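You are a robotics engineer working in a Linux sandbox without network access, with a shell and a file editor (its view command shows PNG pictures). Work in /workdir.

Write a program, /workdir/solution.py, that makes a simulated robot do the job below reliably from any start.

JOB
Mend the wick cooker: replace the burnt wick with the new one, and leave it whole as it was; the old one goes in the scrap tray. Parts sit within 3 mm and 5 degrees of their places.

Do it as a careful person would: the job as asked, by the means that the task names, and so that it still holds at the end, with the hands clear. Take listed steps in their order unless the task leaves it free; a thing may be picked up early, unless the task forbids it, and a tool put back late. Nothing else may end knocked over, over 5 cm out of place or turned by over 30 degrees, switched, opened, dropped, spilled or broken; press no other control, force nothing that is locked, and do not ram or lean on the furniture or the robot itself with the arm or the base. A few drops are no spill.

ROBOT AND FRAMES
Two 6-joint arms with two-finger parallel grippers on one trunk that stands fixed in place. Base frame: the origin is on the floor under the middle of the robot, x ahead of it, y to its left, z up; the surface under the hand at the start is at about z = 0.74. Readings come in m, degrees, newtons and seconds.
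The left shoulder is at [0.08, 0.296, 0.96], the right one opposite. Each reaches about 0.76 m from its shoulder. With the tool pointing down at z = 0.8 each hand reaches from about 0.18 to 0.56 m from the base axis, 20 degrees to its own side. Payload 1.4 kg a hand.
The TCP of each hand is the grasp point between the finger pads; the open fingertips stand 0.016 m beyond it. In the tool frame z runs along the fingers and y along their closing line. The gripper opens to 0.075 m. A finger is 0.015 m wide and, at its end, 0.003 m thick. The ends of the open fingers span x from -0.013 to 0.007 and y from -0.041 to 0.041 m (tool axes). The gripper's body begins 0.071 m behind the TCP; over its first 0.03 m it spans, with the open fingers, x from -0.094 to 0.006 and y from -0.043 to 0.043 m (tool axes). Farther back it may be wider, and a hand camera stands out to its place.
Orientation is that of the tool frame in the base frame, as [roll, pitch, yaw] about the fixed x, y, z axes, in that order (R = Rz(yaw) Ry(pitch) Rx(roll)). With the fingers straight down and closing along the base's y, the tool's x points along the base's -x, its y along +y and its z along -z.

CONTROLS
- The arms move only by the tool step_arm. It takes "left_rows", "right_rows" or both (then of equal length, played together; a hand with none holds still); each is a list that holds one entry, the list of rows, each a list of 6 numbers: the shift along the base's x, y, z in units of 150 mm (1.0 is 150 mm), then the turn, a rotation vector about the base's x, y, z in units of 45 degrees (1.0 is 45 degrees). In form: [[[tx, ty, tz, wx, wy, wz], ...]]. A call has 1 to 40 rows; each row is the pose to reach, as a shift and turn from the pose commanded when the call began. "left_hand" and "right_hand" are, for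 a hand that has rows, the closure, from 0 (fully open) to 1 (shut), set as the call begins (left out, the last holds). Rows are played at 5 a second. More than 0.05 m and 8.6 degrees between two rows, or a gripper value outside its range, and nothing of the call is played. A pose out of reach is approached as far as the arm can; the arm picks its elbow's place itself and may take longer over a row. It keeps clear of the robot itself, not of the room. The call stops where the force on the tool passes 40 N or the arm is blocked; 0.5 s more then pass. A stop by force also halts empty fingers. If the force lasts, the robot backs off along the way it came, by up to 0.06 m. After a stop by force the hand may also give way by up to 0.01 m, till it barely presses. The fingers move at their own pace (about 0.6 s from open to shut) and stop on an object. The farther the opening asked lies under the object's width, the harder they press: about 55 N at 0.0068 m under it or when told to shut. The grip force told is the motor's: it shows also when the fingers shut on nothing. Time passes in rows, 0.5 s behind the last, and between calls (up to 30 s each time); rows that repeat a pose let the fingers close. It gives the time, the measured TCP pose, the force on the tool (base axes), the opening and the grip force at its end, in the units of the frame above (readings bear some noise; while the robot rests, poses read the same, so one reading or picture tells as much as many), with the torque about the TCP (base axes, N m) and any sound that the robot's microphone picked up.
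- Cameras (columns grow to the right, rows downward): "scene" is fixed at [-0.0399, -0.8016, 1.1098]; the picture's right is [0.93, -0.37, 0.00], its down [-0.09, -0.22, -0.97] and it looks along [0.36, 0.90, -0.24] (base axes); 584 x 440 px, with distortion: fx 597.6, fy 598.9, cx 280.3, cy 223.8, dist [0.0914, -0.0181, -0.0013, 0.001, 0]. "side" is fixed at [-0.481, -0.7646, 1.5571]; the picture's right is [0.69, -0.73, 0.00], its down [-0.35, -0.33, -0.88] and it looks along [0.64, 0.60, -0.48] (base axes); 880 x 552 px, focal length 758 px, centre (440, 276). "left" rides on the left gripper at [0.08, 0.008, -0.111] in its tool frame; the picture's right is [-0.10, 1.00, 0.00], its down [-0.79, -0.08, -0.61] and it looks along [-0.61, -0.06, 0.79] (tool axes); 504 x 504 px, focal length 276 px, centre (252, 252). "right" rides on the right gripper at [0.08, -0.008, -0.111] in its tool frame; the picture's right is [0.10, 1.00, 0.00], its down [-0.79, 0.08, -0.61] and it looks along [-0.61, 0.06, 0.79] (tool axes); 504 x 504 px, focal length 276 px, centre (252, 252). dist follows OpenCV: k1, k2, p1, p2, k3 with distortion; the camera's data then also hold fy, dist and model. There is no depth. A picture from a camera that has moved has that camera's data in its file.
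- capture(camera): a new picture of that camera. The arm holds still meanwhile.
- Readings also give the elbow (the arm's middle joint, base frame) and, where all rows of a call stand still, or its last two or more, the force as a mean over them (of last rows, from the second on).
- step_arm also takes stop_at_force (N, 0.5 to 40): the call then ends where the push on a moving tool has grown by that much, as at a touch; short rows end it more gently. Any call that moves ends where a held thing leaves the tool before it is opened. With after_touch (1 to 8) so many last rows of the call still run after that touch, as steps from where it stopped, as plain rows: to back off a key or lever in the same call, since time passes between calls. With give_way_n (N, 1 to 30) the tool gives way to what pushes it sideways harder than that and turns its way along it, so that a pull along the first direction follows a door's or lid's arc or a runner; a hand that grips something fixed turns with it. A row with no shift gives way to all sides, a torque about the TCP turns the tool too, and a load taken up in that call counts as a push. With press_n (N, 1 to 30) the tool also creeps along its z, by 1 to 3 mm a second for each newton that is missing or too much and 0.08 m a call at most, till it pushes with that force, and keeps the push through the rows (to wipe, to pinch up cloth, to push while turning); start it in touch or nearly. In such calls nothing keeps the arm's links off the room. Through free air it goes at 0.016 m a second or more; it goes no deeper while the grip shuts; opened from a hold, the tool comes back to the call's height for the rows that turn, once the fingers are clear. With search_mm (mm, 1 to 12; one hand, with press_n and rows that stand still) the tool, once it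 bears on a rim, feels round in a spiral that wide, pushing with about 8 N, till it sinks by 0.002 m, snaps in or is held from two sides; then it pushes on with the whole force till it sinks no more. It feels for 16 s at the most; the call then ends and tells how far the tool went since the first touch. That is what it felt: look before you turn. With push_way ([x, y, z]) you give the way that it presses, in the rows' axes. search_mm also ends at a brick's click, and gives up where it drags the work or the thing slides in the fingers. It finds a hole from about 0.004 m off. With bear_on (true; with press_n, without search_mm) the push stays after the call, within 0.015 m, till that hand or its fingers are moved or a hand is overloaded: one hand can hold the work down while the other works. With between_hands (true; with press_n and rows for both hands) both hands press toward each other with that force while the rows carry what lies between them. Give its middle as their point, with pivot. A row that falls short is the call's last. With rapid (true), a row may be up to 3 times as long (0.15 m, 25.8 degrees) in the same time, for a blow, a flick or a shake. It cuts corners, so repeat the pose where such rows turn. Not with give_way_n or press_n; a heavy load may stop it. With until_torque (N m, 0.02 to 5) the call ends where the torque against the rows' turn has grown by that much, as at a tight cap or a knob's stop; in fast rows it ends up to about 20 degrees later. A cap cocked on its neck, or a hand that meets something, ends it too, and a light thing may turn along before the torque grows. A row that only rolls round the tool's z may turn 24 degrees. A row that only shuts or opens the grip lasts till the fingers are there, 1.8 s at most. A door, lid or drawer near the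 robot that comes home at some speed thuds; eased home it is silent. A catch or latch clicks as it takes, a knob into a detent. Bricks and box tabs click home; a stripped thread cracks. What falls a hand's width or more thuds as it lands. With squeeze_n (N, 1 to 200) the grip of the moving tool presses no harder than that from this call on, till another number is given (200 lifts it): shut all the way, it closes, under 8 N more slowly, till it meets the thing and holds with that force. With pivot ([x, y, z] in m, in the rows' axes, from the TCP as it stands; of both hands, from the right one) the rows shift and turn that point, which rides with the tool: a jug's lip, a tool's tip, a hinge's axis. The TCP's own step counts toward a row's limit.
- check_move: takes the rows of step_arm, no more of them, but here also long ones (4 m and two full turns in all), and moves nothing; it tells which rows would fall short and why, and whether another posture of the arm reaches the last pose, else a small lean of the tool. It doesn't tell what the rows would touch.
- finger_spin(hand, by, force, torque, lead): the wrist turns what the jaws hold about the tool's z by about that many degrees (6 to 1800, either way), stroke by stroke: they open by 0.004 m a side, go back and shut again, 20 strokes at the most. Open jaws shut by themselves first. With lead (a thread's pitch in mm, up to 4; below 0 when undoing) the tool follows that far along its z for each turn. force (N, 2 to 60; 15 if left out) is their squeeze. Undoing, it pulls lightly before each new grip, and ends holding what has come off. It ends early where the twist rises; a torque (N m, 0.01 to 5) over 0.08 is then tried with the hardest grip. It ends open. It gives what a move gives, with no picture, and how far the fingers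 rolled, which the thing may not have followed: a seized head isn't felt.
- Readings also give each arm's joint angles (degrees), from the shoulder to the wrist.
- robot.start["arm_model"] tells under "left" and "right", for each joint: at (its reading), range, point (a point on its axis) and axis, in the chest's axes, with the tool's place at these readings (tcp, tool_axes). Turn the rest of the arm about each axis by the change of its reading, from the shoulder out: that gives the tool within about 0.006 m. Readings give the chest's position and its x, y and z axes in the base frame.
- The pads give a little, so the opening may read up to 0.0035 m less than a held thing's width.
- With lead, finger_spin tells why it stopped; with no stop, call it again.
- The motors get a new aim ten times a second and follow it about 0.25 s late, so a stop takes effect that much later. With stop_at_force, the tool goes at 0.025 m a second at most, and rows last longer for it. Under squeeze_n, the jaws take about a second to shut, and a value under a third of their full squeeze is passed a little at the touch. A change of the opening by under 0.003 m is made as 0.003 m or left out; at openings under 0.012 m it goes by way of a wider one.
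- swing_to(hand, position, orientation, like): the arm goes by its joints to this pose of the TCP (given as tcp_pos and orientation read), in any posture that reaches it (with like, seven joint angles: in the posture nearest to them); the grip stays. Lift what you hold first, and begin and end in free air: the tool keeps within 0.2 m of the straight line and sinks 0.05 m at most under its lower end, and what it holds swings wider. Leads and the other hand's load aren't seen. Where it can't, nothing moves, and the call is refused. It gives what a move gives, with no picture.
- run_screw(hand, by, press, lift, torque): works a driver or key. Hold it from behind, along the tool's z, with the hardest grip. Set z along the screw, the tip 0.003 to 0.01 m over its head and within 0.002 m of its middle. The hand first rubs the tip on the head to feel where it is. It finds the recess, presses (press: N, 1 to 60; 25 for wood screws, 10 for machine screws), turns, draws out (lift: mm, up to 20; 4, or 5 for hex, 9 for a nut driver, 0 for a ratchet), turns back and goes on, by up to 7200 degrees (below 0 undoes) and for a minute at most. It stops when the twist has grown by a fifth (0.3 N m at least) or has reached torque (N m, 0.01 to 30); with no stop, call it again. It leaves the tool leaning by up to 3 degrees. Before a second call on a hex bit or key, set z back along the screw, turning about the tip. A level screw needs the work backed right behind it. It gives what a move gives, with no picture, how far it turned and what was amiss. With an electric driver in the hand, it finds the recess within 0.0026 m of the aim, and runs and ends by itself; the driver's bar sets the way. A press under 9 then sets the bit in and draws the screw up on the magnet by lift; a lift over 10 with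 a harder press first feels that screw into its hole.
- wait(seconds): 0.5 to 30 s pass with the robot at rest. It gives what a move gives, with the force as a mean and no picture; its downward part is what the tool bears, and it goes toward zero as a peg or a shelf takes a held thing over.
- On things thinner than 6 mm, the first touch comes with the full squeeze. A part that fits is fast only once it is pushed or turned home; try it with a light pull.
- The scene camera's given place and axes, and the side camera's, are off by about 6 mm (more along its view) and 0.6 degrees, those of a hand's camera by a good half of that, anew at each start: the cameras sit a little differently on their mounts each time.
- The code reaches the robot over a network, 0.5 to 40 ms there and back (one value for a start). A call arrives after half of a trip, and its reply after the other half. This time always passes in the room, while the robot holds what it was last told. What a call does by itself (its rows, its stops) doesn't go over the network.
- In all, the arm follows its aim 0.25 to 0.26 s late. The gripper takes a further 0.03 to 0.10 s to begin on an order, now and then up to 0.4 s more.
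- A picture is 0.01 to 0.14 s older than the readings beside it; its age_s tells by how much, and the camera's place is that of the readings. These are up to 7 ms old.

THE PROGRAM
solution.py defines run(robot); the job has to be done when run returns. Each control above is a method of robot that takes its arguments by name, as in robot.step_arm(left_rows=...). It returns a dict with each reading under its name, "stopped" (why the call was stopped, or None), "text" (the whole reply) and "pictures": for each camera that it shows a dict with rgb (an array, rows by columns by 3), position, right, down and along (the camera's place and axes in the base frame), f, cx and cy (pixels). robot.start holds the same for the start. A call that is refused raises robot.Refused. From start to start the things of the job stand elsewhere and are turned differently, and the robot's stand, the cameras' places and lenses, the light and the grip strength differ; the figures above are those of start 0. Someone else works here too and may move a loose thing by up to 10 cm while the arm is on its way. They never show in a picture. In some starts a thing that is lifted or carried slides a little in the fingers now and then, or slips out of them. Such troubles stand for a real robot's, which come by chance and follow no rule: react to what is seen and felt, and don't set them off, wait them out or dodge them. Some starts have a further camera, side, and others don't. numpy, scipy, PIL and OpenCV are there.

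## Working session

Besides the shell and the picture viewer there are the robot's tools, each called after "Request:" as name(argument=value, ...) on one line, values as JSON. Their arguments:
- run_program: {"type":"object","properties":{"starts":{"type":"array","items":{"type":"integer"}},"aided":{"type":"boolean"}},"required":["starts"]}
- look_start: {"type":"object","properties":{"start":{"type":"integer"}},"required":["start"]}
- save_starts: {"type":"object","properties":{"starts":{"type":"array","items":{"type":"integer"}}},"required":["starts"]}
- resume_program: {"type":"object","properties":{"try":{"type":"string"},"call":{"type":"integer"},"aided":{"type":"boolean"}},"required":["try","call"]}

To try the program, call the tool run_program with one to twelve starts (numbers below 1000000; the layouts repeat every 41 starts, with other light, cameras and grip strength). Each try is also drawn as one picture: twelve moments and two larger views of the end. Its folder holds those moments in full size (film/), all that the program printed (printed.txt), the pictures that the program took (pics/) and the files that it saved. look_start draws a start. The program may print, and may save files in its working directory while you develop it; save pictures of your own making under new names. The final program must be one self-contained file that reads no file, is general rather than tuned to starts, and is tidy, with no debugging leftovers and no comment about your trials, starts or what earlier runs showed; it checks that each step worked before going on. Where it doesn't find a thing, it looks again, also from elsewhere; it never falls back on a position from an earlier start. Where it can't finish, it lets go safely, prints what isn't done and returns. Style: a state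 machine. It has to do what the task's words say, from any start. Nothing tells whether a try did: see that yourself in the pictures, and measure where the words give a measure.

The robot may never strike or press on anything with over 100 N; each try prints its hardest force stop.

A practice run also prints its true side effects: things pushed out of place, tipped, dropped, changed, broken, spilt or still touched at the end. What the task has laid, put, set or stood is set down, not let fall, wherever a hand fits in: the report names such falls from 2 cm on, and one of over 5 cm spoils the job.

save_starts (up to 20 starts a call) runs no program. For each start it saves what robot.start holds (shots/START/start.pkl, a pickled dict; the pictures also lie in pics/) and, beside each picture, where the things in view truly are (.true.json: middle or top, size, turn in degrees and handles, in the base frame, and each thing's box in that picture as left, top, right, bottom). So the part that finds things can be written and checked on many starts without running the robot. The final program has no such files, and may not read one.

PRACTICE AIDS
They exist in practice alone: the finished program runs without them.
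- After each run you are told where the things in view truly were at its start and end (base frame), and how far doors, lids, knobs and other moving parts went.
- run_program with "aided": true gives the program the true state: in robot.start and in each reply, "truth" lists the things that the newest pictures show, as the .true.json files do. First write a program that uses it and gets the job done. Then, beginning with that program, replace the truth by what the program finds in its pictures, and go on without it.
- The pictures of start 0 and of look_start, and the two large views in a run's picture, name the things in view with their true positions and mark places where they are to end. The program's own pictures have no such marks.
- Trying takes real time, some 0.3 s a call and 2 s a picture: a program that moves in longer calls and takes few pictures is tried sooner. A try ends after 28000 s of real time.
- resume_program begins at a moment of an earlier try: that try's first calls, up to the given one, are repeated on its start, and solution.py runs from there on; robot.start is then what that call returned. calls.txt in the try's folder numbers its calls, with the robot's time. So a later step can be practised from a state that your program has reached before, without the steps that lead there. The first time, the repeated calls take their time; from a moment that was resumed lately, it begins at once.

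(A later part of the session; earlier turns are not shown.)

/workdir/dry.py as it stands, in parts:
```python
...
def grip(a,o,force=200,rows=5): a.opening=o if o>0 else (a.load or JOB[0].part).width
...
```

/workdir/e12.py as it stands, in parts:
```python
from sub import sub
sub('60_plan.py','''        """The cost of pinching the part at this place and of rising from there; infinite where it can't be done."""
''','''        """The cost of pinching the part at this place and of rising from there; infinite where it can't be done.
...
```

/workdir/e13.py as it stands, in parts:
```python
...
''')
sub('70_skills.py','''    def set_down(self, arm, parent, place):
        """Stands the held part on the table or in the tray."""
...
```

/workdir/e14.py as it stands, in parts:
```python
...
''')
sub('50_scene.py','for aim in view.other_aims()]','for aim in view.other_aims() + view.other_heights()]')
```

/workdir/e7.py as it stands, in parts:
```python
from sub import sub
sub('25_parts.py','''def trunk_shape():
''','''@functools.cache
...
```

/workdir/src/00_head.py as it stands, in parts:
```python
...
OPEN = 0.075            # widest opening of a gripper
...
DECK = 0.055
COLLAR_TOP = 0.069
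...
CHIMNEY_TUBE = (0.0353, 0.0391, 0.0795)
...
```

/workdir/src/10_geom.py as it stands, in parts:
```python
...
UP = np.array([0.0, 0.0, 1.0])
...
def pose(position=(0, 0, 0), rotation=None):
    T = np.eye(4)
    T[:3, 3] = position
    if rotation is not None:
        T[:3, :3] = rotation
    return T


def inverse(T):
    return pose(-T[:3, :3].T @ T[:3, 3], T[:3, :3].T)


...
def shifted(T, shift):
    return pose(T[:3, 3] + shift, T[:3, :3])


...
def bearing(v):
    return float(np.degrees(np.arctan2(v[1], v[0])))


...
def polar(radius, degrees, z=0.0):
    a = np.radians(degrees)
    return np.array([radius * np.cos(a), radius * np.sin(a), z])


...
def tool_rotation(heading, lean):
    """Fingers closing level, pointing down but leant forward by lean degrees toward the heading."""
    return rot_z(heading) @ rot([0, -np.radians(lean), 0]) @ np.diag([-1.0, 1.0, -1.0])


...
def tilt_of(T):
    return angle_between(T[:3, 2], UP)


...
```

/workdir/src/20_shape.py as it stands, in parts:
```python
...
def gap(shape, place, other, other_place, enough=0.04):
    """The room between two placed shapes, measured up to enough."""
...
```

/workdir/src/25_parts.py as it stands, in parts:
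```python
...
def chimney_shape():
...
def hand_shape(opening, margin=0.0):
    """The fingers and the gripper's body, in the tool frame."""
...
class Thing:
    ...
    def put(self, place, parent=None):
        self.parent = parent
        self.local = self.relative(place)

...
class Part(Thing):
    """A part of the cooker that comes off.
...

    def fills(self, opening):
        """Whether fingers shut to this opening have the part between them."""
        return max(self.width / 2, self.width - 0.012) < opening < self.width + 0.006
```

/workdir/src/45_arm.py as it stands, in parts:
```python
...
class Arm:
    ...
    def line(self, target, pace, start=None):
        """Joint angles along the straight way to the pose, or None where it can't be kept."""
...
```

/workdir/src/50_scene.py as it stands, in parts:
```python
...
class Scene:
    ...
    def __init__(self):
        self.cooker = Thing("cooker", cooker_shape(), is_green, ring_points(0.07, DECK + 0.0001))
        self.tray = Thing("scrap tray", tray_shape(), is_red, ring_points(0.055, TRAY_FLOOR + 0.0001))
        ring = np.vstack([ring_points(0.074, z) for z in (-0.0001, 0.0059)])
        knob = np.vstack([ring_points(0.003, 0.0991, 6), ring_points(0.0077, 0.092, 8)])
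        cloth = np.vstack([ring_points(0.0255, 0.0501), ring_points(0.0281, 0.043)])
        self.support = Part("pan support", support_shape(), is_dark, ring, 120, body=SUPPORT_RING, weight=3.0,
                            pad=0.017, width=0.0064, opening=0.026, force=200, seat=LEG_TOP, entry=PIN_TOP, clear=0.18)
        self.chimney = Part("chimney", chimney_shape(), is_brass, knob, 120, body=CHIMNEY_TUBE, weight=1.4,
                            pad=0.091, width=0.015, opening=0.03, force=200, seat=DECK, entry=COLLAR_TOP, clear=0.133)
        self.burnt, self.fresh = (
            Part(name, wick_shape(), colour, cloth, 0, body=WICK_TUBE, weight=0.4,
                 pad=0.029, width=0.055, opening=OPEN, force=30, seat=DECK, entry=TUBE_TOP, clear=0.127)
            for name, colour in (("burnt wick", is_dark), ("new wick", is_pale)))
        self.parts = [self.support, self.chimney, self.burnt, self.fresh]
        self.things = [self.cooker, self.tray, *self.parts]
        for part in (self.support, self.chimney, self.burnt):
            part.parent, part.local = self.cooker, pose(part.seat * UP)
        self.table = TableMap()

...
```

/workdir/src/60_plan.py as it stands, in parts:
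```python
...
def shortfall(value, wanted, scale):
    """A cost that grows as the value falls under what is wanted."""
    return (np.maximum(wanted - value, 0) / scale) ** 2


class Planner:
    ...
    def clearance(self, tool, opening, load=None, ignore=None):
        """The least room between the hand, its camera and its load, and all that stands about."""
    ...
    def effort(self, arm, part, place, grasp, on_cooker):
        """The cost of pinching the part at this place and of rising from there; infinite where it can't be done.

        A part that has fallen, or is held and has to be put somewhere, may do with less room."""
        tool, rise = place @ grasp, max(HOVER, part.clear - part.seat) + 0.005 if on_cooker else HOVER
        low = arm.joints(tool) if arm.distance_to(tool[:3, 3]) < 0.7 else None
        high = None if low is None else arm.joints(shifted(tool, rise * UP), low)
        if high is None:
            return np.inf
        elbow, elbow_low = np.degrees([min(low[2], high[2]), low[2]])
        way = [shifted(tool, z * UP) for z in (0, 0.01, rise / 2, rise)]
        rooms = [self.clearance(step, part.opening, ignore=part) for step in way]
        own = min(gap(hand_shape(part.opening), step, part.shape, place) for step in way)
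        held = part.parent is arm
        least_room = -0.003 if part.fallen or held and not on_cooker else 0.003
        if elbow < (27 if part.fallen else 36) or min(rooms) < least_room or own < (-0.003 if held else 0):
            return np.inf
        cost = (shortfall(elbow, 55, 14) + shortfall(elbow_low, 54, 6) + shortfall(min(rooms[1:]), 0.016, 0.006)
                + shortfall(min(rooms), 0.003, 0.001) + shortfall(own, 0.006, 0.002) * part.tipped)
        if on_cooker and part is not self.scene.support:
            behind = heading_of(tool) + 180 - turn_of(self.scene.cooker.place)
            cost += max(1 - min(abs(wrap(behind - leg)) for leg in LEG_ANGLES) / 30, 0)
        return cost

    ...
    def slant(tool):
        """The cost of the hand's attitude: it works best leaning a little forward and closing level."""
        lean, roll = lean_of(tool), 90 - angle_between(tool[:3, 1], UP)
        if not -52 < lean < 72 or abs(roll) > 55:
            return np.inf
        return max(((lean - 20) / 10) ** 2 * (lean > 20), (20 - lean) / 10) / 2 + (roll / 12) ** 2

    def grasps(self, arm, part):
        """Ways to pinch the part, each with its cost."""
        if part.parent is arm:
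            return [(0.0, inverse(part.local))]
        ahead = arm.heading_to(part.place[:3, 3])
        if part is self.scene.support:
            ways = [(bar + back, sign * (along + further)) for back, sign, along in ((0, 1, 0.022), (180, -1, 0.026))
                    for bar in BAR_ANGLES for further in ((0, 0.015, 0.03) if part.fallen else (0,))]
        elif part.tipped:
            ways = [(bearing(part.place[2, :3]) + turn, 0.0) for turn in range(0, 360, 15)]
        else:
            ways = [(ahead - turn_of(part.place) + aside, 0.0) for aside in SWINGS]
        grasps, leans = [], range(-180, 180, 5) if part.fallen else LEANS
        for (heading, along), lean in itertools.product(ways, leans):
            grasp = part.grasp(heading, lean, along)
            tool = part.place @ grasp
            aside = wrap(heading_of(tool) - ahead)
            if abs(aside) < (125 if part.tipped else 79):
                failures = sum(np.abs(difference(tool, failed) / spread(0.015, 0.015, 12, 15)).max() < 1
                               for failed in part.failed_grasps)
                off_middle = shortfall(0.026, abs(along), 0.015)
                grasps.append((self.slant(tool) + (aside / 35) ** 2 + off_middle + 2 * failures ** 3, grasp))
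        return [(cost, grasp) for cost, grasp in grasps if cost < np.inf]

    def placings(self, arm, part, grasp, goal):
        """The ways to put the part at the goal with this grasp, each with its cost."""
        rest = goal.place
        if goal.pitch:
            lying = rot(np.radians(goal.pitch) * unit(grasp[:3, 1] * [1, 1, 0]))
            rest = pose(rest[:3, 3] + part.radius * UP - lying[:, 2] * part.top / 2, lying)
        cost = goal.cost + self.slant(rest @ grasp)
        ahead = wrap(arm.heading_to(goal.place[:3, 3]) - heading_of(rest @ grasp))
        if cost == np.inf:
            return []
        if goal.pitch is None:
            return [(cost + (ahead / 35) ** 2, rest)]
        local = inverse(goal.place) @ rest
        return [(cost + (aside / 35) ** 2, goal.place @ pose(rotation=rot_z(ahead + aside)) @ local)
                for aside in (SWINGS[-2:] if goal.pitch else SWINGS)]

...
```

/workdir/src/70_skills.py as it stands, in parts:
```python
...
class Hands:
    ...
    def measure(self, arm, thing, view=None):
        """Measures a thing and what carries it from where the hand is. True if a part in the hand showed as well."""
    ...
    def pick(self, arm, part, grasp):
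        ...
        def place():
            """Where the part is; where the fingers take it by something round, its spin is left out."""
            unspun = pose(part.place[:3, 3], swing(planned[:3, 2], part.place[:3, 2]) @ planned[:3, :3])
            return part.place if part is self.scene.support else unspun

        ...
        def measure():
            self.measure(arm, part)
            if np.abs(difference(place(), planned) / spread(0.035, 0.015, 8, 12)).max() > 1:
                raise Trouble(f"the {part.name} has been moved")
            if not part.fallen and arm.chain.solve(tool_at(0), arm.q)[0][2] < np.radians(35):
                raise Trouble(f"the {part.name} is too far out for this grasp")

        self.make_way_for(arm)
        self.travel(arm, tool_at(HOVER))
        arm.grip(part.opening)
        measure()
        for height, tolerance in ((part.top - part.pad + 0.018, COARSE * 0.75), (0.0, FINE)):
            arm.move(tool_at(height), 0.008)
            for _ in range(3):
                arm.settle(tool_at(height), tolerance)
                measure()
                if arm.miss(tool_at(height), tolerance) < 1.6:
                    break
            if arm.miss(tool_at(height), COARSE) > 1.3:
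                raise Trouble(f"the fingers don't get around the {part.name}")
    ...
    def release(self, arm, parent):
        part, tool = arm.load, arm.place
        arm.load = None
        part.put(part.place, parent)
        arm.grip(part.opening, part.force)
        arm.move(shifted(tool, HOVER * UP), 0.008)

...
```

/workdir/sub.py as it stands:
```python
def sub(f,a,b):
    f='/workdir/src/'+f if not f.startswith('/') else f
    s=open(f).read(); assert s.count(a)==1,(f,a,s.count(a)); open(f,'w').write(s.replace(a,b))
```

View /workdir/v/a.png

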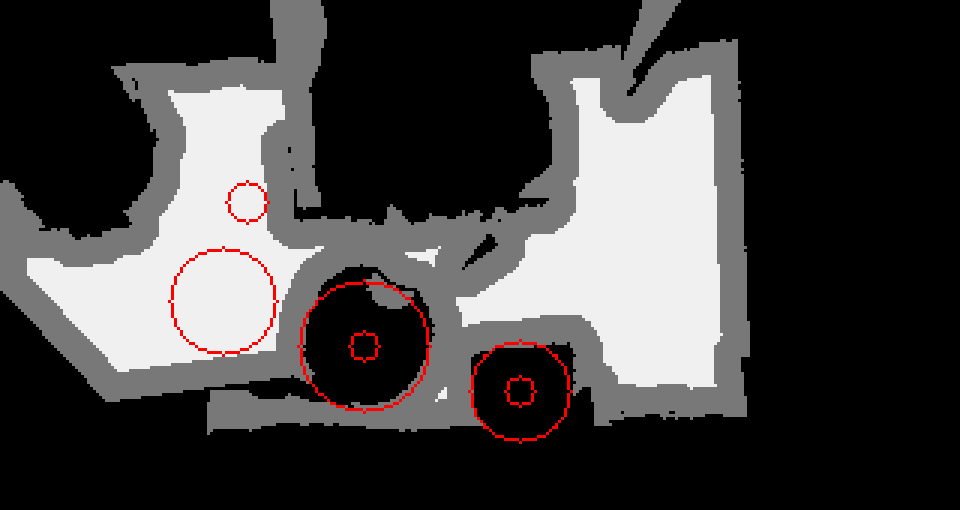

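```bash
cd /workdir && rm -rf old/src6 && cp -r src old/src6 && grep -n 'part.opening\|load.opening' src/*.py | cut -c1-140 && cat > e15.py <<'E'
from sub import sub
sub('25_parts.py','''    def fills(self, opening):
        """Whether fingers shut to this opening have the part between them."""
        return max(self.width / 2, self.width - 0.012) < opening < self.width + 0.006
''','''    def nips(self):
        """Last-resort grasps, which only serve to lay the part down elsewhere."""
        return []

    def is_nip(self, grasp):
        return False

    def opening_for(self, grasp):
        return OPEN if self.is_nip(grasp) else self.opening

    def fills(self, opening):
        """Whether fingers shut to this opening have the part between them."""
        return max(self.width / 2, self.width - 0.012) < opening < self.width + 0.006


class Chimney(Part):
    """The chimney is taken by its knob. Its tube is a little too wide for the fingers, but when it lies on its side
    their tips can nip it just over its widest line."""

    def nips(self):
        up, nips = self.place[2, :3], []
        for turn, lean in itertools.product((0, 180), range(-180, 180, 5)) if tilt_of(self.place) > 70 else ():
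            rotation = tool_rotation(bearing(up) + turn, lean)
            tip = min((rotation @ [x, 0, 0.016] for x in (-0.0055, 0.0065)), key=lambda corner: corner @ up)
            nips.append(pose(polar(0.013, bearing(up), 0.044) - tip, rotation))
        return nips

    def is_nip(self, grasp):
        return grasp[2, 3] < 0.07

    def fills(self, opening):
        return super().fills(opening) or self.tipped and opening > 0.06
''')
sub('50_scene.py','''        self.chimney = Part("chimney", chimney_shape(), is_brass, knob, 120, body=CHIMNEY_TUBE, weight=1.4,
                            pad=0.091, width=0.015, opening=0.03, force=200, seat=DECK, entry=COLLAR_TOP, clear=0.133)
''','''        self.chimney = Chimney("chimney", chimney_shape(), is_brass, knob, 120, body=CHIMNEY_TUBE, weight=1.4,
                               pad=0.091, width=0.015, opening=0.03, force=200,
                               seat=DECK, entry=COLLAR_TOP, clear=0.133)
''')
sub('60_plan.py','''        way = [shifted(tool, z * UP) for z in (0, 0.01, rise / 2, rise)]
        rooms = [self.clearance(step, part.opening, ignore=part) for step in way]
        own = min(gap(hand_shape(part.opening), step, part.shape, place) for step in way)
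''','''        way, opening = [shifted(tool, z * UP) for z in (0, 0.01, rise / 2, rise)], part.opening_for(grasp)
        rooms = [self.clearance(step, opening, ignore=part) for step in way]
        own = min(gap(hand_shape(opening), step, part.shape, place) for step in way)
''')
sub('60_plan.py','''        for (heading, along), lean in itertools.product(ways, leans):
            grasp = part.grasp(heading, lean, along)
            tool = part.place @ grasp
''','''        pinches = [(shortfall(0.026, abs(along), 0.015), part.grasp(heading, lean, along))
                   for (heading, along), lean in itertools.product(ways, leans)]
        for cost, grasp in pinches + [(10.0, nip) for nip in part.nips()]:
            tool = part.place @ grasp
''')
sub('60_plan.py','''                off_middle = shortfall(0.026, abs(along), 0.015)
                grasps.append((self.slant(tool) + (aside / 35) ** 2 + off_middle + 2 * failures ** 3, grasp))
''','''                grasps.append((cost + self.slant(tool) + (aside / 35) ** 2 + 2 * failures ** 3, grasp))
''')
sub('60_plan.py','''        if cost == np.inf:
            return []
        if goal.pitch is None:''','''        if cost == np.inf or part.is_nip(grasp) and not goal.pitch:
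            return []
        if goal.pitch is None:''')
sub('70_skills.py','''        arm.grip(part.opening)
        measure()
''','''        arm.grip(part.opening_for(grasp))
        measure()
''')
sub('70_skills.py','''        part, tool = arm.load, arm.place
        arm.load = None
        part.put(part.place, parent)
        arm.grip(part.opening, part.force)
''','''        part, tool, opening = arm.load, arm.place, arm.load.opening_for(inverse(arm.load.local))
        arm.load = None
        part.put(part.place, parent)
        arm.grip(opening, part.force)
''')
E
sed -n 61,70p dry.py; (timeout 560 python3 dry.py "range(0,14)" chimney 90 > /tmp/old.txt 2>&1 &) ; sleep 3; python3 e15.py; timeout 550 python3 dry.py "range(0,14)" chimney 90 > /tmp/new.txt 2>&1; echo OLD; cut -c1-130 /tmp/old.txt; echo NEW; cut -c1-190 /tmp/new.txt
```

```text
src/60_plan.py:51:        rooms = [self.clearance(step, part.opening, ignore=part) for step in way]
src/60_plan.py:52:        own = min(gap(hand_shape(part.opening), step, part.shape, place) for step in way)
src/70_skills.py:135:        arm.grip(part.opening)
src/70_skills.py:188:        arm.grip(part.opening, part.force)
src/70_skills.py:280:                arm.grip(part.opening)
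    msg=go(j); ok=all(map(sc.is_home,sc.parts))
    print(seed,'OK' if ok else 'FAIL',f'{time.time()-t0:.0f}s',what,' '.join([l for l,_ in itertools.groupby(LOG) if '(' in l or 'NONE' in l][:8]),len(LOG),dict(collections.Counter(m[:42] for m in msg if 'Not done' not in m)) or '',flush=True)
OLD
0 OK 7s at[210  62] axis-32 gap40 chi<r(l46,t0,c23) chi>rtab(l-45,t0,c14) chi<l(l20,t0,c13) chi>lcoo(l20,t0,c12) 12 
1 FAIL 56s at[611 457] axis61 gap40 chi<l(l6,t90,c40) chi>ltab(l5,t90,c21) chi>ltab(l5,t90,c22) chi<l(l-21,t0,c42) chi<l(l-21,t0,c
2 OK 9s at[570 215] axis-145 gap11 chi<l(l45,t0,c22) chi>ltab(l-45,t0,c15) chi<l(l20,t0,c12) chi>lcoo(l20,t0,c12) pan<l(l40,t0,c6)
3 OK 12s at[454 -47] axis6 gap4 chi<l(l0,t90,c31) chi>ltab(l0,t90,c14) chi<l(l-35,t0,c23) chi>ltab(l55,t0,c10) 12 
4 FAIL 14s at[542 379] axis-9 gap6 chi:NONE 5 {'reconsider: there is no way to move the ch': 4}
5 FAIL 24s at[339 374] axis-53 gap15 chi:NONE 5 {'reconsider: there is no way to move the ch': 4}
6 OK 6s at[345 232] axis78 gap8 chi<l(l-35,t0,c25) chi>ltab(l55,t0,c12) 10 
7 OK 9s at[ 516 -115] axis-138 gap20 chi<r(l51,t0,c25) chi>rtab(l-40,t0,c14) 12 
8 OK 12s at[279 269] axis-69 gap15 chi<l(l0,t90,c32) chi>ltab(l0,t90,c13) chi<l(l-35,t0,c26) chi>ltab(l55,t0,c12) 12 
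9 OK 10s at[476 -25] axis-175 gap26 chi<r(l51,t0,c24) chi>rtab(l-40,t0,c14) chi<l(l20,t0,c13) chi>lcoo(l20,t0,c13) 14 
10 OK 14s at[582 -36] axis-65 gap40 chi<r(l6,t90,c35) chi>rtab(l5,t90,c16) chi<r(l-30,t0,c23) chi>rtab(l60,t0,c11) chi<l(l20,t0,c1
11 OK 8s at[337 189] axis-30 gap27 chi<l(l-20,t0,c22) chi>ltab(l70,t0,c17) 10 
12 FAIL 17s at[560  -6] axis-43 gap40 chi:NONE 5 {'reconsider: there is no way to move the ch': 4}
13 OK 10s at[540  13] axis-98 gap26 chi<r(l50,t0,c21) chi>rtab(l-40,t0,c14) new<l(l30,t0,c7) chi<l(l30,t0,c15) chi<l(l20,t0,c12) c
NEW
0 OK 7s at[210  62] axis-32 gap40 chi<r(l46,t0,c23) chi>rtab(l-45,t0,c14) chi<l(l20,t0,c13) chi>lcoo(l20,t0,c12) 12 
1 FAIL 58s at[611 457] axis61 gap40 chi<l(l6,t90,c40) chi>ltab(l5,t90,c21) chi>ltab(l5,t90,c22) chi<l(l-21,t0,c42) chi<l(l-21,t0,c44) chi<l(l-21,t0,c58) chi<l(l-21,t0,c96) chi<l(l-21,t0,c170
2 OK 9s at[570 215] axis-145 gap11 chi<l(l45,t0,c22) chi>ltab(l-45,t0,c15) chi<l(l20,t0,c12) chi>lcoo(l20,t0,c12) pan<l(l40,t0,c6) 10 
3 OK 13s at[454 -47] axis6 gap4 chi<l(l0,t90,c31) chi>ltab(l0,t90,c14) chi<l(l-35,t0,c23) chi>ltab(l55,t0,c10) 12 
4 OK 8s at[542 379] axis-9 gap6 chi<l(l20,t90,c34) chi>ltab(l20,t90,c17) chi<l(l-21,t0,c30) chi>ltab(l70,t0,c16) 12 
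5 FAIL 36s at[339 374] axis-53 gap15 chi:NONE 5 {'reconsider: there is no way to move the ch': 4}
6 OK 6s at[345 232] axis78 gap8 chi<l(l-35,t0,c25) chi>ltab(l55,t0,c12) 10 
7 OK 9s at[ 516 -115] axis-138 gap20 chi<r(l51,t0,c25) chi>rtab(l-40,t0,c14) 12 
8 OK 13s at[279 269] axis-69 gap15 chi<l(l0,t90,c32) chi>ltab(l0,t90,c13) chi<l(l-35,t0,c26) chi>ltab(l55,t0,c12) 12 
9 OK 11s at[476 -25] axis-175 gap26 chi<r(l51,t0,c24) chi>rtab(l-40,t0,c14) chi<l(l20,t0,c13) chi>lcoo(l20,t0,c13) 14 
10 OK 14s at[582 -36] axis-65 gap40 chi<r(l6,t90,c35) chi>rtab(l5,t90,c16) chi<r(l-30,t0,c23) chi>rtab(l60,t0,c11) chi<l(l20,t0,c13) chi>lcoo(l20,t0,c13) 14 
11 OK 8s at[337 189] axis-30 gap27 chi<l(l-20,t0,c22) chi>ltab(l70,t0,c17) 10 
12 OK 17s at[560  -6] axis-43 gap40 chi<l(l35,t90,c37) chi>ltab(l35,t90,c18) chi<r(l-5,t90,c15) chi>rtab(l-5,t90,c9) chi<r(l-40,t0,c22) chi>rtab(l50,t0,c9) chi<l(l20,t0,c14) chi>lcoo(l20,t0,
13 OK 9s at[540  13] axis-98 gap26 chi<r(l50,t0,c21) chi>rtab(l-40,t0,c14) new<l(l30,t0,c7) chi<l(l30,t0,c15) chi<l(l20,t0,c12) chi>lcoo(l20,t0,c12) 14 
```

```bash
cd /workdir && ls && ls src old && wc -l src/*.py && cat mk.sh && cat dev.py && diff -r old/src6 src
```

```text
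ba.py
baf.py
calib.py
dev.py
dims.json
dry.py
e1.py
e10.py
e11.py
e12.py
e13.py
e14.py
e15.py
e2.py
e3.py
e4.py
e5.py
e6.py
e7.py
e8.py
e9.py
ev.sh
ex_base.py
ex_dis.py
ex_id.py
ex_sag.py
fo.py
fr.py
fr2.py
kin.py
lg.sh
lib.py
mk.sh
mont.py
obs0.pkl
obs8.pkl
old
pics
plot.py
pu.py
rp.py
runs
shots
sim.py
solution.py
src
start0
sub.py
t1.py
t10.py
t11.py
t12.py
t13.py
t14.py
t15.py
t16.py
t17.py
t18.py
t19.py
t2.py
t20.py
t21.py
t22.py
t23.py
t24.py
t25.py
t26.py
t27.py
t28.py
t29.py
t3.py
t30.py
t31.py
t32.py
t33.py
t34.py
t35.py
t36.py
t37.py
t38.py
t39.py
t4.py
t40.py
t41.py
t42.py
t43.py
t44.py
t45.py
t46.py
t47.py
t48.py
t49.py
t5.py
t6.py
t7.py
t8.py
t9.py
tab.py
v
vw.py
old:
final_029.py
final_032.py
src0
src1
src2
src3
src4
src5
src6
t

src:
00_head.py
10_geom.py
20_shape.py
25_parts.py
30_view.py
40_chain.py
45_arm.py
50_scene.py
60_plan.py
70_skills.py
80_job.py
    46 src/00_head.py
   114 src/10_geom.py
   132 src/20_shape.py
   248 src/25_parts.py
   341 src/30_view.py
    51 src/40_chain.py
   194 src/45_arm.py
   316 src/50_scene.py
   348 src/60_plan.py
   284 src/70_skills.py
   180 src/80_job.py
  2254 total
#!/bin/sh
cd /workdir
python3 - "$1" <<'PY'
import glob,sys,ast
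text='\n\n\n'.join(open(f).read().strip('\n') for f in sorted(glob.glob('src/*.py')))+'\n'
if sys.argv[1]!='final': text+=open('dev.py').read()
ast.parse(text); open('solution.py','w').write(text); print(text.count('\n'),'lines',sys.argv[1] or 'dev')
PY


# ======== development logging
import pickle as _pk, time as _tm, traceback as _tb
np.set_printoptions(suppress=True,precision=1,linewidth=200,formatter={'float':lambda x:'%.1f'%x})
_K=np.repeat([1e3,57.3],3); _L=open('log.txt','w'); _views=[]; _st={'n':0,'t':0,'t0':_tm.time()}
def _log(*a): print(f"[{_st['n']} {_st['t']:.0f}s]",*a,file=_L,flush=True)
def _wrap(cls,name,before=None,after=None):
    f=getattr(cls,name); static=isinstance(cls.__dict__[name],staticmethod)
    def g(*a,**k):
        c=before(*a,**k) if before else None
        r=f(*a,**k)
        if after: after(r,c,*a,**k)
        return r
    g.__name__=name; setattr(cls,name,staticmethod(g) if static else g)
def _snap(things): return [(t.name,None if t.parent is None else getattr(t.parent,'name','arm_'+getattr(t.parent,'side','')),t.local) for t in things]
def _look(v,c,sc,arm):
    _views.append(dict(call=_st['n'],side=arm.side,reading=arm.reading,offsets=arm.offsets,doubt=arm.doubt,mount=arm.mount,opening=arm.opening,things=_snap(sc.things),last={t.name:t.last_seen for t in sc.things},fallen=[t.name for t in sc.things if t.fallen],focal=v.focal,centre=v.centre)); v.rec=_views[-1]; _st['sc']=sc
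    _log('LOOK',len(_views)-1,arm.side,arm.place[:3,3]*1e3)
_wrap(Scene,'look',after=_look)
def _acc(r,c,f):
    v=f.view; v.rec['after']=(v.arm.offsets,_snap(v.things)); out=[]
    for t,p in zip(f.free,c):
        s=f'{t.name} q{f.matches[t]:.2f}'+('' if p is None else f' d{difference(t.local,p)*_K}' )
        if t.parent is None: s+=f' at{t.place[:2,3]*1e3} {turn_of(t.place):.1f}'+(f' z{(t.place[2,3]-TABLE)*1e3:.0f} tilt{tilt_of(t.place):.0f}' if t.fallen or tilt_of(t.place)>1 else '')
        elif isinstance(t.parent,Arm) and _st['sc'].cooker.known and np.linalg.norm((t.place-_st['sc'].cooker.place)[:2,3])<.03: o=inverse(_st['sc'].cooker.place)@t.place; s+=f' REL{o[:3,3]*1e3} tilt{tilt_of(o):.1f} turn{turn_of(o):.1f}'
        elif isinstance(t.parent,Arm): s+=f' z{(t.place[2,3]-TABLE)*1e3:.1f} tilt{tilt_of(t.place):.1f}'
        else: s+=f' loc{t.local[:3,3]*1e3} tilt{tilt_of(t.local):.1f} turn{turn_of(t.local):.1f}'
        out.append(s)
    _log('   fit',' | '.join(out),'off',np.degrees(v.arm.offsets))
_wrap(Fit,'accept',lambda f:[t.local for t in f.free],_acc)
_oab=Scene.accept_best
def _accept_best(sc,fits,least=FAIR_MATCH):
    fits=list(fits); r=_oab(sc,fits,least)
    if not r: _log('   nofit',[t.name for t in fits[0].free] if fits else '',sorted([round(float(f.quality),2) for f in fits])[::-1][:6])
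    return r
Scene.accept_best=_accept_best
_wrap(Scene,'measure_mount',after=lambda r,c,v:_log('   mount',round(r[0],2),difference(r[1],v.arm.mount)*_K))
_wrap(Arm,'follow',lambda a,p:a.q,lambda r,c,a,p:_log('  follow',a.side[0],len(p),'err',difference(a.place,a.chain.forward(p[-1])[0])[:3]*1e3,'jerr',np.degrees(a.q-p[-1])*10,'run',np.degrees(p[-1]-c)))
_pul=[]; _calls=[]
_DROPS=0; _KEYS=['panO','chiO','burO','newO','chiI','panI']
_ofollow=Arm.follow
def _follow(a,path):
    if _DROPS and a.load and len(path)>=14 and not a.load.tipped:
        rng=_st.setdefault('rng',np.random.default_rng(int(abs(a.robot.start['left_joint angles'][1]*1e3+a.robot.start['left_wrist_force'][0]*1e4+a.robot.start['right_tcp_pos'][0]*1e5))))
        ck=_st['sc'].cooker.place; feet=np.array([(a.chain.forward(q)[0]@a.load.local)[:3,3] for q in path]); r=np.linalg.norm((feet-ck[:3,3])[:,:2],axis=1)
        w=np.where((r>.015)&(r<.1+a.load.radius),1,.05); w[:2]=0; w[-1]=0
        if 'keys' not in _st: _st['keys']=list(rng.choice(_KEYS,_DROPS,replace=False))
        key=a.load.name[:3]+('I' if _st['sc'].is_home(_st['sc'].fresh) else 'O')
        if key in _st['keys'] and w.max()==1:
            _st['keys'].remove(key)
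            k=rng.choice(len(path),p=w/w.sum()); _st['drops']=_st.get('drops',0)+1
            _ofollow(a,path[:k+1]); msg=f'TEST DROP {a.load.name} r{r[k]*1e3:.0f} z{(feet[k,2]-TABLE)*1e3:.0f}'
            a.grip(min(a.opening+.008,OPEN),rows=2); _ofollow(a,path[k+1:k+4]); raise Trouble(msg)
    _ofollow(a,path)
Arm.follow=_follow
_wrap(Arm,'pulse',lambda a,ch:(a.q,a.place,a.stuck.copy()),lambda r,c,a,ch:(_pul.append((a.side,ch,a.q-c[0],c[2],c[0],a.load and a.load.name)),_st.get('in') or _log('  pulse want',(a.jacobian@ch)[:3]*1e3,'got',difference(a.place,c[1])[:3]*1e3)))
_wrap(Arm,'settle',lambda a,T,w,point=(0,0,0):(_st.__setitem__('in',1),_st['n'],a.miss(T,w,point)),lambda r,c,a,T,w,point=(0,0,0):(_st.__setitem__('in',0),_log(f'  settle {c[2]:.1f}->{a.miss(T,w,point):.1f} in {_st["n"]-c[1]}',a.error(T,point)*_K)))
_wrap(Arm,'grip',after=lambda r,c,a,o,*x,**k:_log('  grip',a.side[0],o,'->',a.opening))
def _pl(p,c,pl,part,*x,**k):
    if p is None: return _log(' plan',part.name,'NONE')
    T=p.place@p.grasp; _log(' plan',part.name,p.arm.side,f'cost {p.cost:.1f} lean {180-tilt_of(T):.0f} swing {wrap(heading_of(T)-p.arm.heading_to(T[:3,3])):.0f} to',getattr(p.parent,'name','table'),p.place[:3,3]*1e3)
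_wrap(Planner,'plan',after=_pl)
for _n in('pick','set_down','seat','search','recover'): _wrap(Hands,_n,lambda h,*a,_n=_n,**k:_log('==',_n,*[getattr(x,'name',getattr(x,'side','')) for x in a]))
_wrap(Job,'inspect',lambda j:_log('== inspect'))
_ti=Trouble.__init__
def _tinit(s,m): _ti(s,m); _log('!!TROUBLE',m)
Trouble.__init__=_tinit
class _R:
    def __init__(s,r): s.r=r; s.start=r.start; s.Refused=r.Refused
    def __getattr__(s,n):
        def g(**k):
            _st['n']+=1
            try: r=getattr(s.r,n)(**k)
            except s.r.Refused as e: _log('!!REFUSED',e); raise
            _st['t']=r.get('time_s') or _st['t']
            if n!='capture': _calls.append((_st['n'],k,{a:b for a,b in r.items() if a!='pictures'},[(p.name,p.parent.side) for p in _st['sc'].parts if isinstance(p.parent,Arm)]))
            txt=[l for l in r['text'].split('\n') if any(w in l.lower() for w in('sound','heard','short','thud','click'))]
            if txt or r.get('stopped'): _log('!!TEXT',r.get('stopped'),txt)
            return r
        return g
def run(robot):
    job=Job(_R(robot)); _st['sc']=job.scene
    try: job.run()
    except Exception: _tb.print_exc(file=_L); print(_tb.format_exc()[-600:])
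    finally:
        print('calls',_st['n'],'looks',len(_views),'robot s',_st['t'],'real s',round(_tm.time()-_st['t0']),'cpu',round(_tm.process_time()))
        _pk.dump(dict(views=_views,pulses=_pul,calls=_calls,bare=job.scene.table.bare,start={k:v for k,v in robot.start.items() if k not in('pictures','truth')}),open('rec.pkl','wb')); _L.flush()
_NOPLAN=0
if _NOPLAN:
    _oplan=Planner.plan
    def _plan(pl,part,*a,**k):
        name=_st.setdefault('noplan',['pan support','chimney','burnt wick','new wick'][int(pl.scene.cooker.place[1,3]>.1)+int(pl.scene.cooker.place[1,3]>.19)*2])
        if part.name==name and isinstance(part.parent,Arm) and _st.get('np',0)<2:
            _st['np']=_st.get('np',0)+1; _log('TEST no plan',name); return None
        return _oplan(pl,part,*a,**k)
    Planner.plan=_plan
diff -r old/src6/25_parts.py src/25_parts.py
214a215,224
>     def nips(self):
>         """Last-resort grasps, which only serve to lay the part down elsewhere."""
>         return []
> 
>     def is_nip(self, grasp):
>         return False
> 
>     def opening_for(self, grasp):
>         return OPEN if self.is_nip(grasp) else self.opening
> 
217a228,246
> 
> 
> class Chimney(Part):
>     """The chimney is taken by its knob. Its tube is a little too wide for the fingers, but when it lies on its side
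>     their tips can nip it just over its widest line."""
> 
>     def nips(self):
>         up, nips = self.place[2, :3], []
>         for turn, lean in itertools.product((0, 180), range(-180, 180, 5)) if tilt_of(self.place) > 70 else ():
>             rotation = tool_rotation(bearing(up) + turn, lean)
>             tip = min((rotation @ [x, 0, 0.016] for x in (-0.0055, 0.0065)), key=lambda corner: corner @ up)
>             nips.append(pose(polar(0.013, bearing(up), 0.044) - tip, rotation))
>         return nips
> 
>     def is_nip(self, grasp):
>         return grasp[2, 3] < 0.07
> 
>     def fills(self, opening):
>         return super().fills(opening) or self.tipped and opening > 0.06
diff -r old/src6/50_scene.py src/50_scene.py
68,69c68,70
<         self.chimney = Part("chimney", chimney_shape(), is_brass, knob, 120, body=CHIMNEY_TUBE, weight=1.4,
<                             pad=0.091, width=0.015, opening=0.03, force=200, seat=DECK, entry=COLLAR_TOP, clear=0.133)
---
>         self.chimney = Chimney("chimney", chimney_shape(), is_brass, knob, 120, body=CHIMNEY_TUBE, weight=1.4,
>                                pad=0.091, width=0.015, opening=0.03, force=200,
>                                seat=DECK, entry=COLLAR_TOP, clear=0.133)
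diff -r old/src6/60_plan.py src/60_plan.py
50,52c50,52
<         way = [shifted(tool, z * UP) for z in (0, 0.01, rise / 2, rise)]
<         rooms = [self.clearance(step, part.opening, ignore=part) for step in way]
<         own = min(gap(hand_shape(part.opening), step, part.shape, place) for step in way)
---
>         way, opening = [shifted(tool, z * UP) for z in (0, 0.01, rise / 2, rise)], part.opening_for(grasp)
>         rooms = [self.clearance(step, opening, ignore=part) for step in way]
>         own = min(gap(hand_shape(opening), step, part.shape, place) for step in way)
85,86c85,87
<         for (heading, along), lean in itertools.product(ways, leans):
<             grasp = part.grasp(heading, lean, along)
---
>         pinches = [(shortfall(0.026, abs(along), 0.015), part.grasp(heading, lean, along))
>                    for (heading, along), lean in itertools.product(ways, leans)]
>         for cost, grasp in pinches + [(10.0, nip) for nip in part.nips()]:
92,93c93
<                 off_middle = shortfall(0.026, abs(along), 0.015)
<                 grasps.append((self.slant(tool) + (aside / 35) ** 2 + off_middle + 2 * failures ** 3, grasp))
---
>                 grasps.append((cost + self.slant(tool) + (aside / 35) ** 2 + 2 * failures ** 3, grasp))
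104c104
<         if cost == np.inf:
---
>         if cost == np.inf or part.is_nip(grasp) and not goal.pitch:
diff -r old/src6/70_skills.py src/70_skills.py
135c135
<         arm.grip(part.opening)
---
>         arm.grip(part.opening_for(grasp))
185c185
<         part, tool = arm.load, arm.place
---
>         part, tool, opening = arm.load, arm.place, arm.load.opening_for(inverse(arm.load.local))
188c188
<         arm.grip(part.opening, part.force)
---
>         arm.grip(opening, part.force)
```

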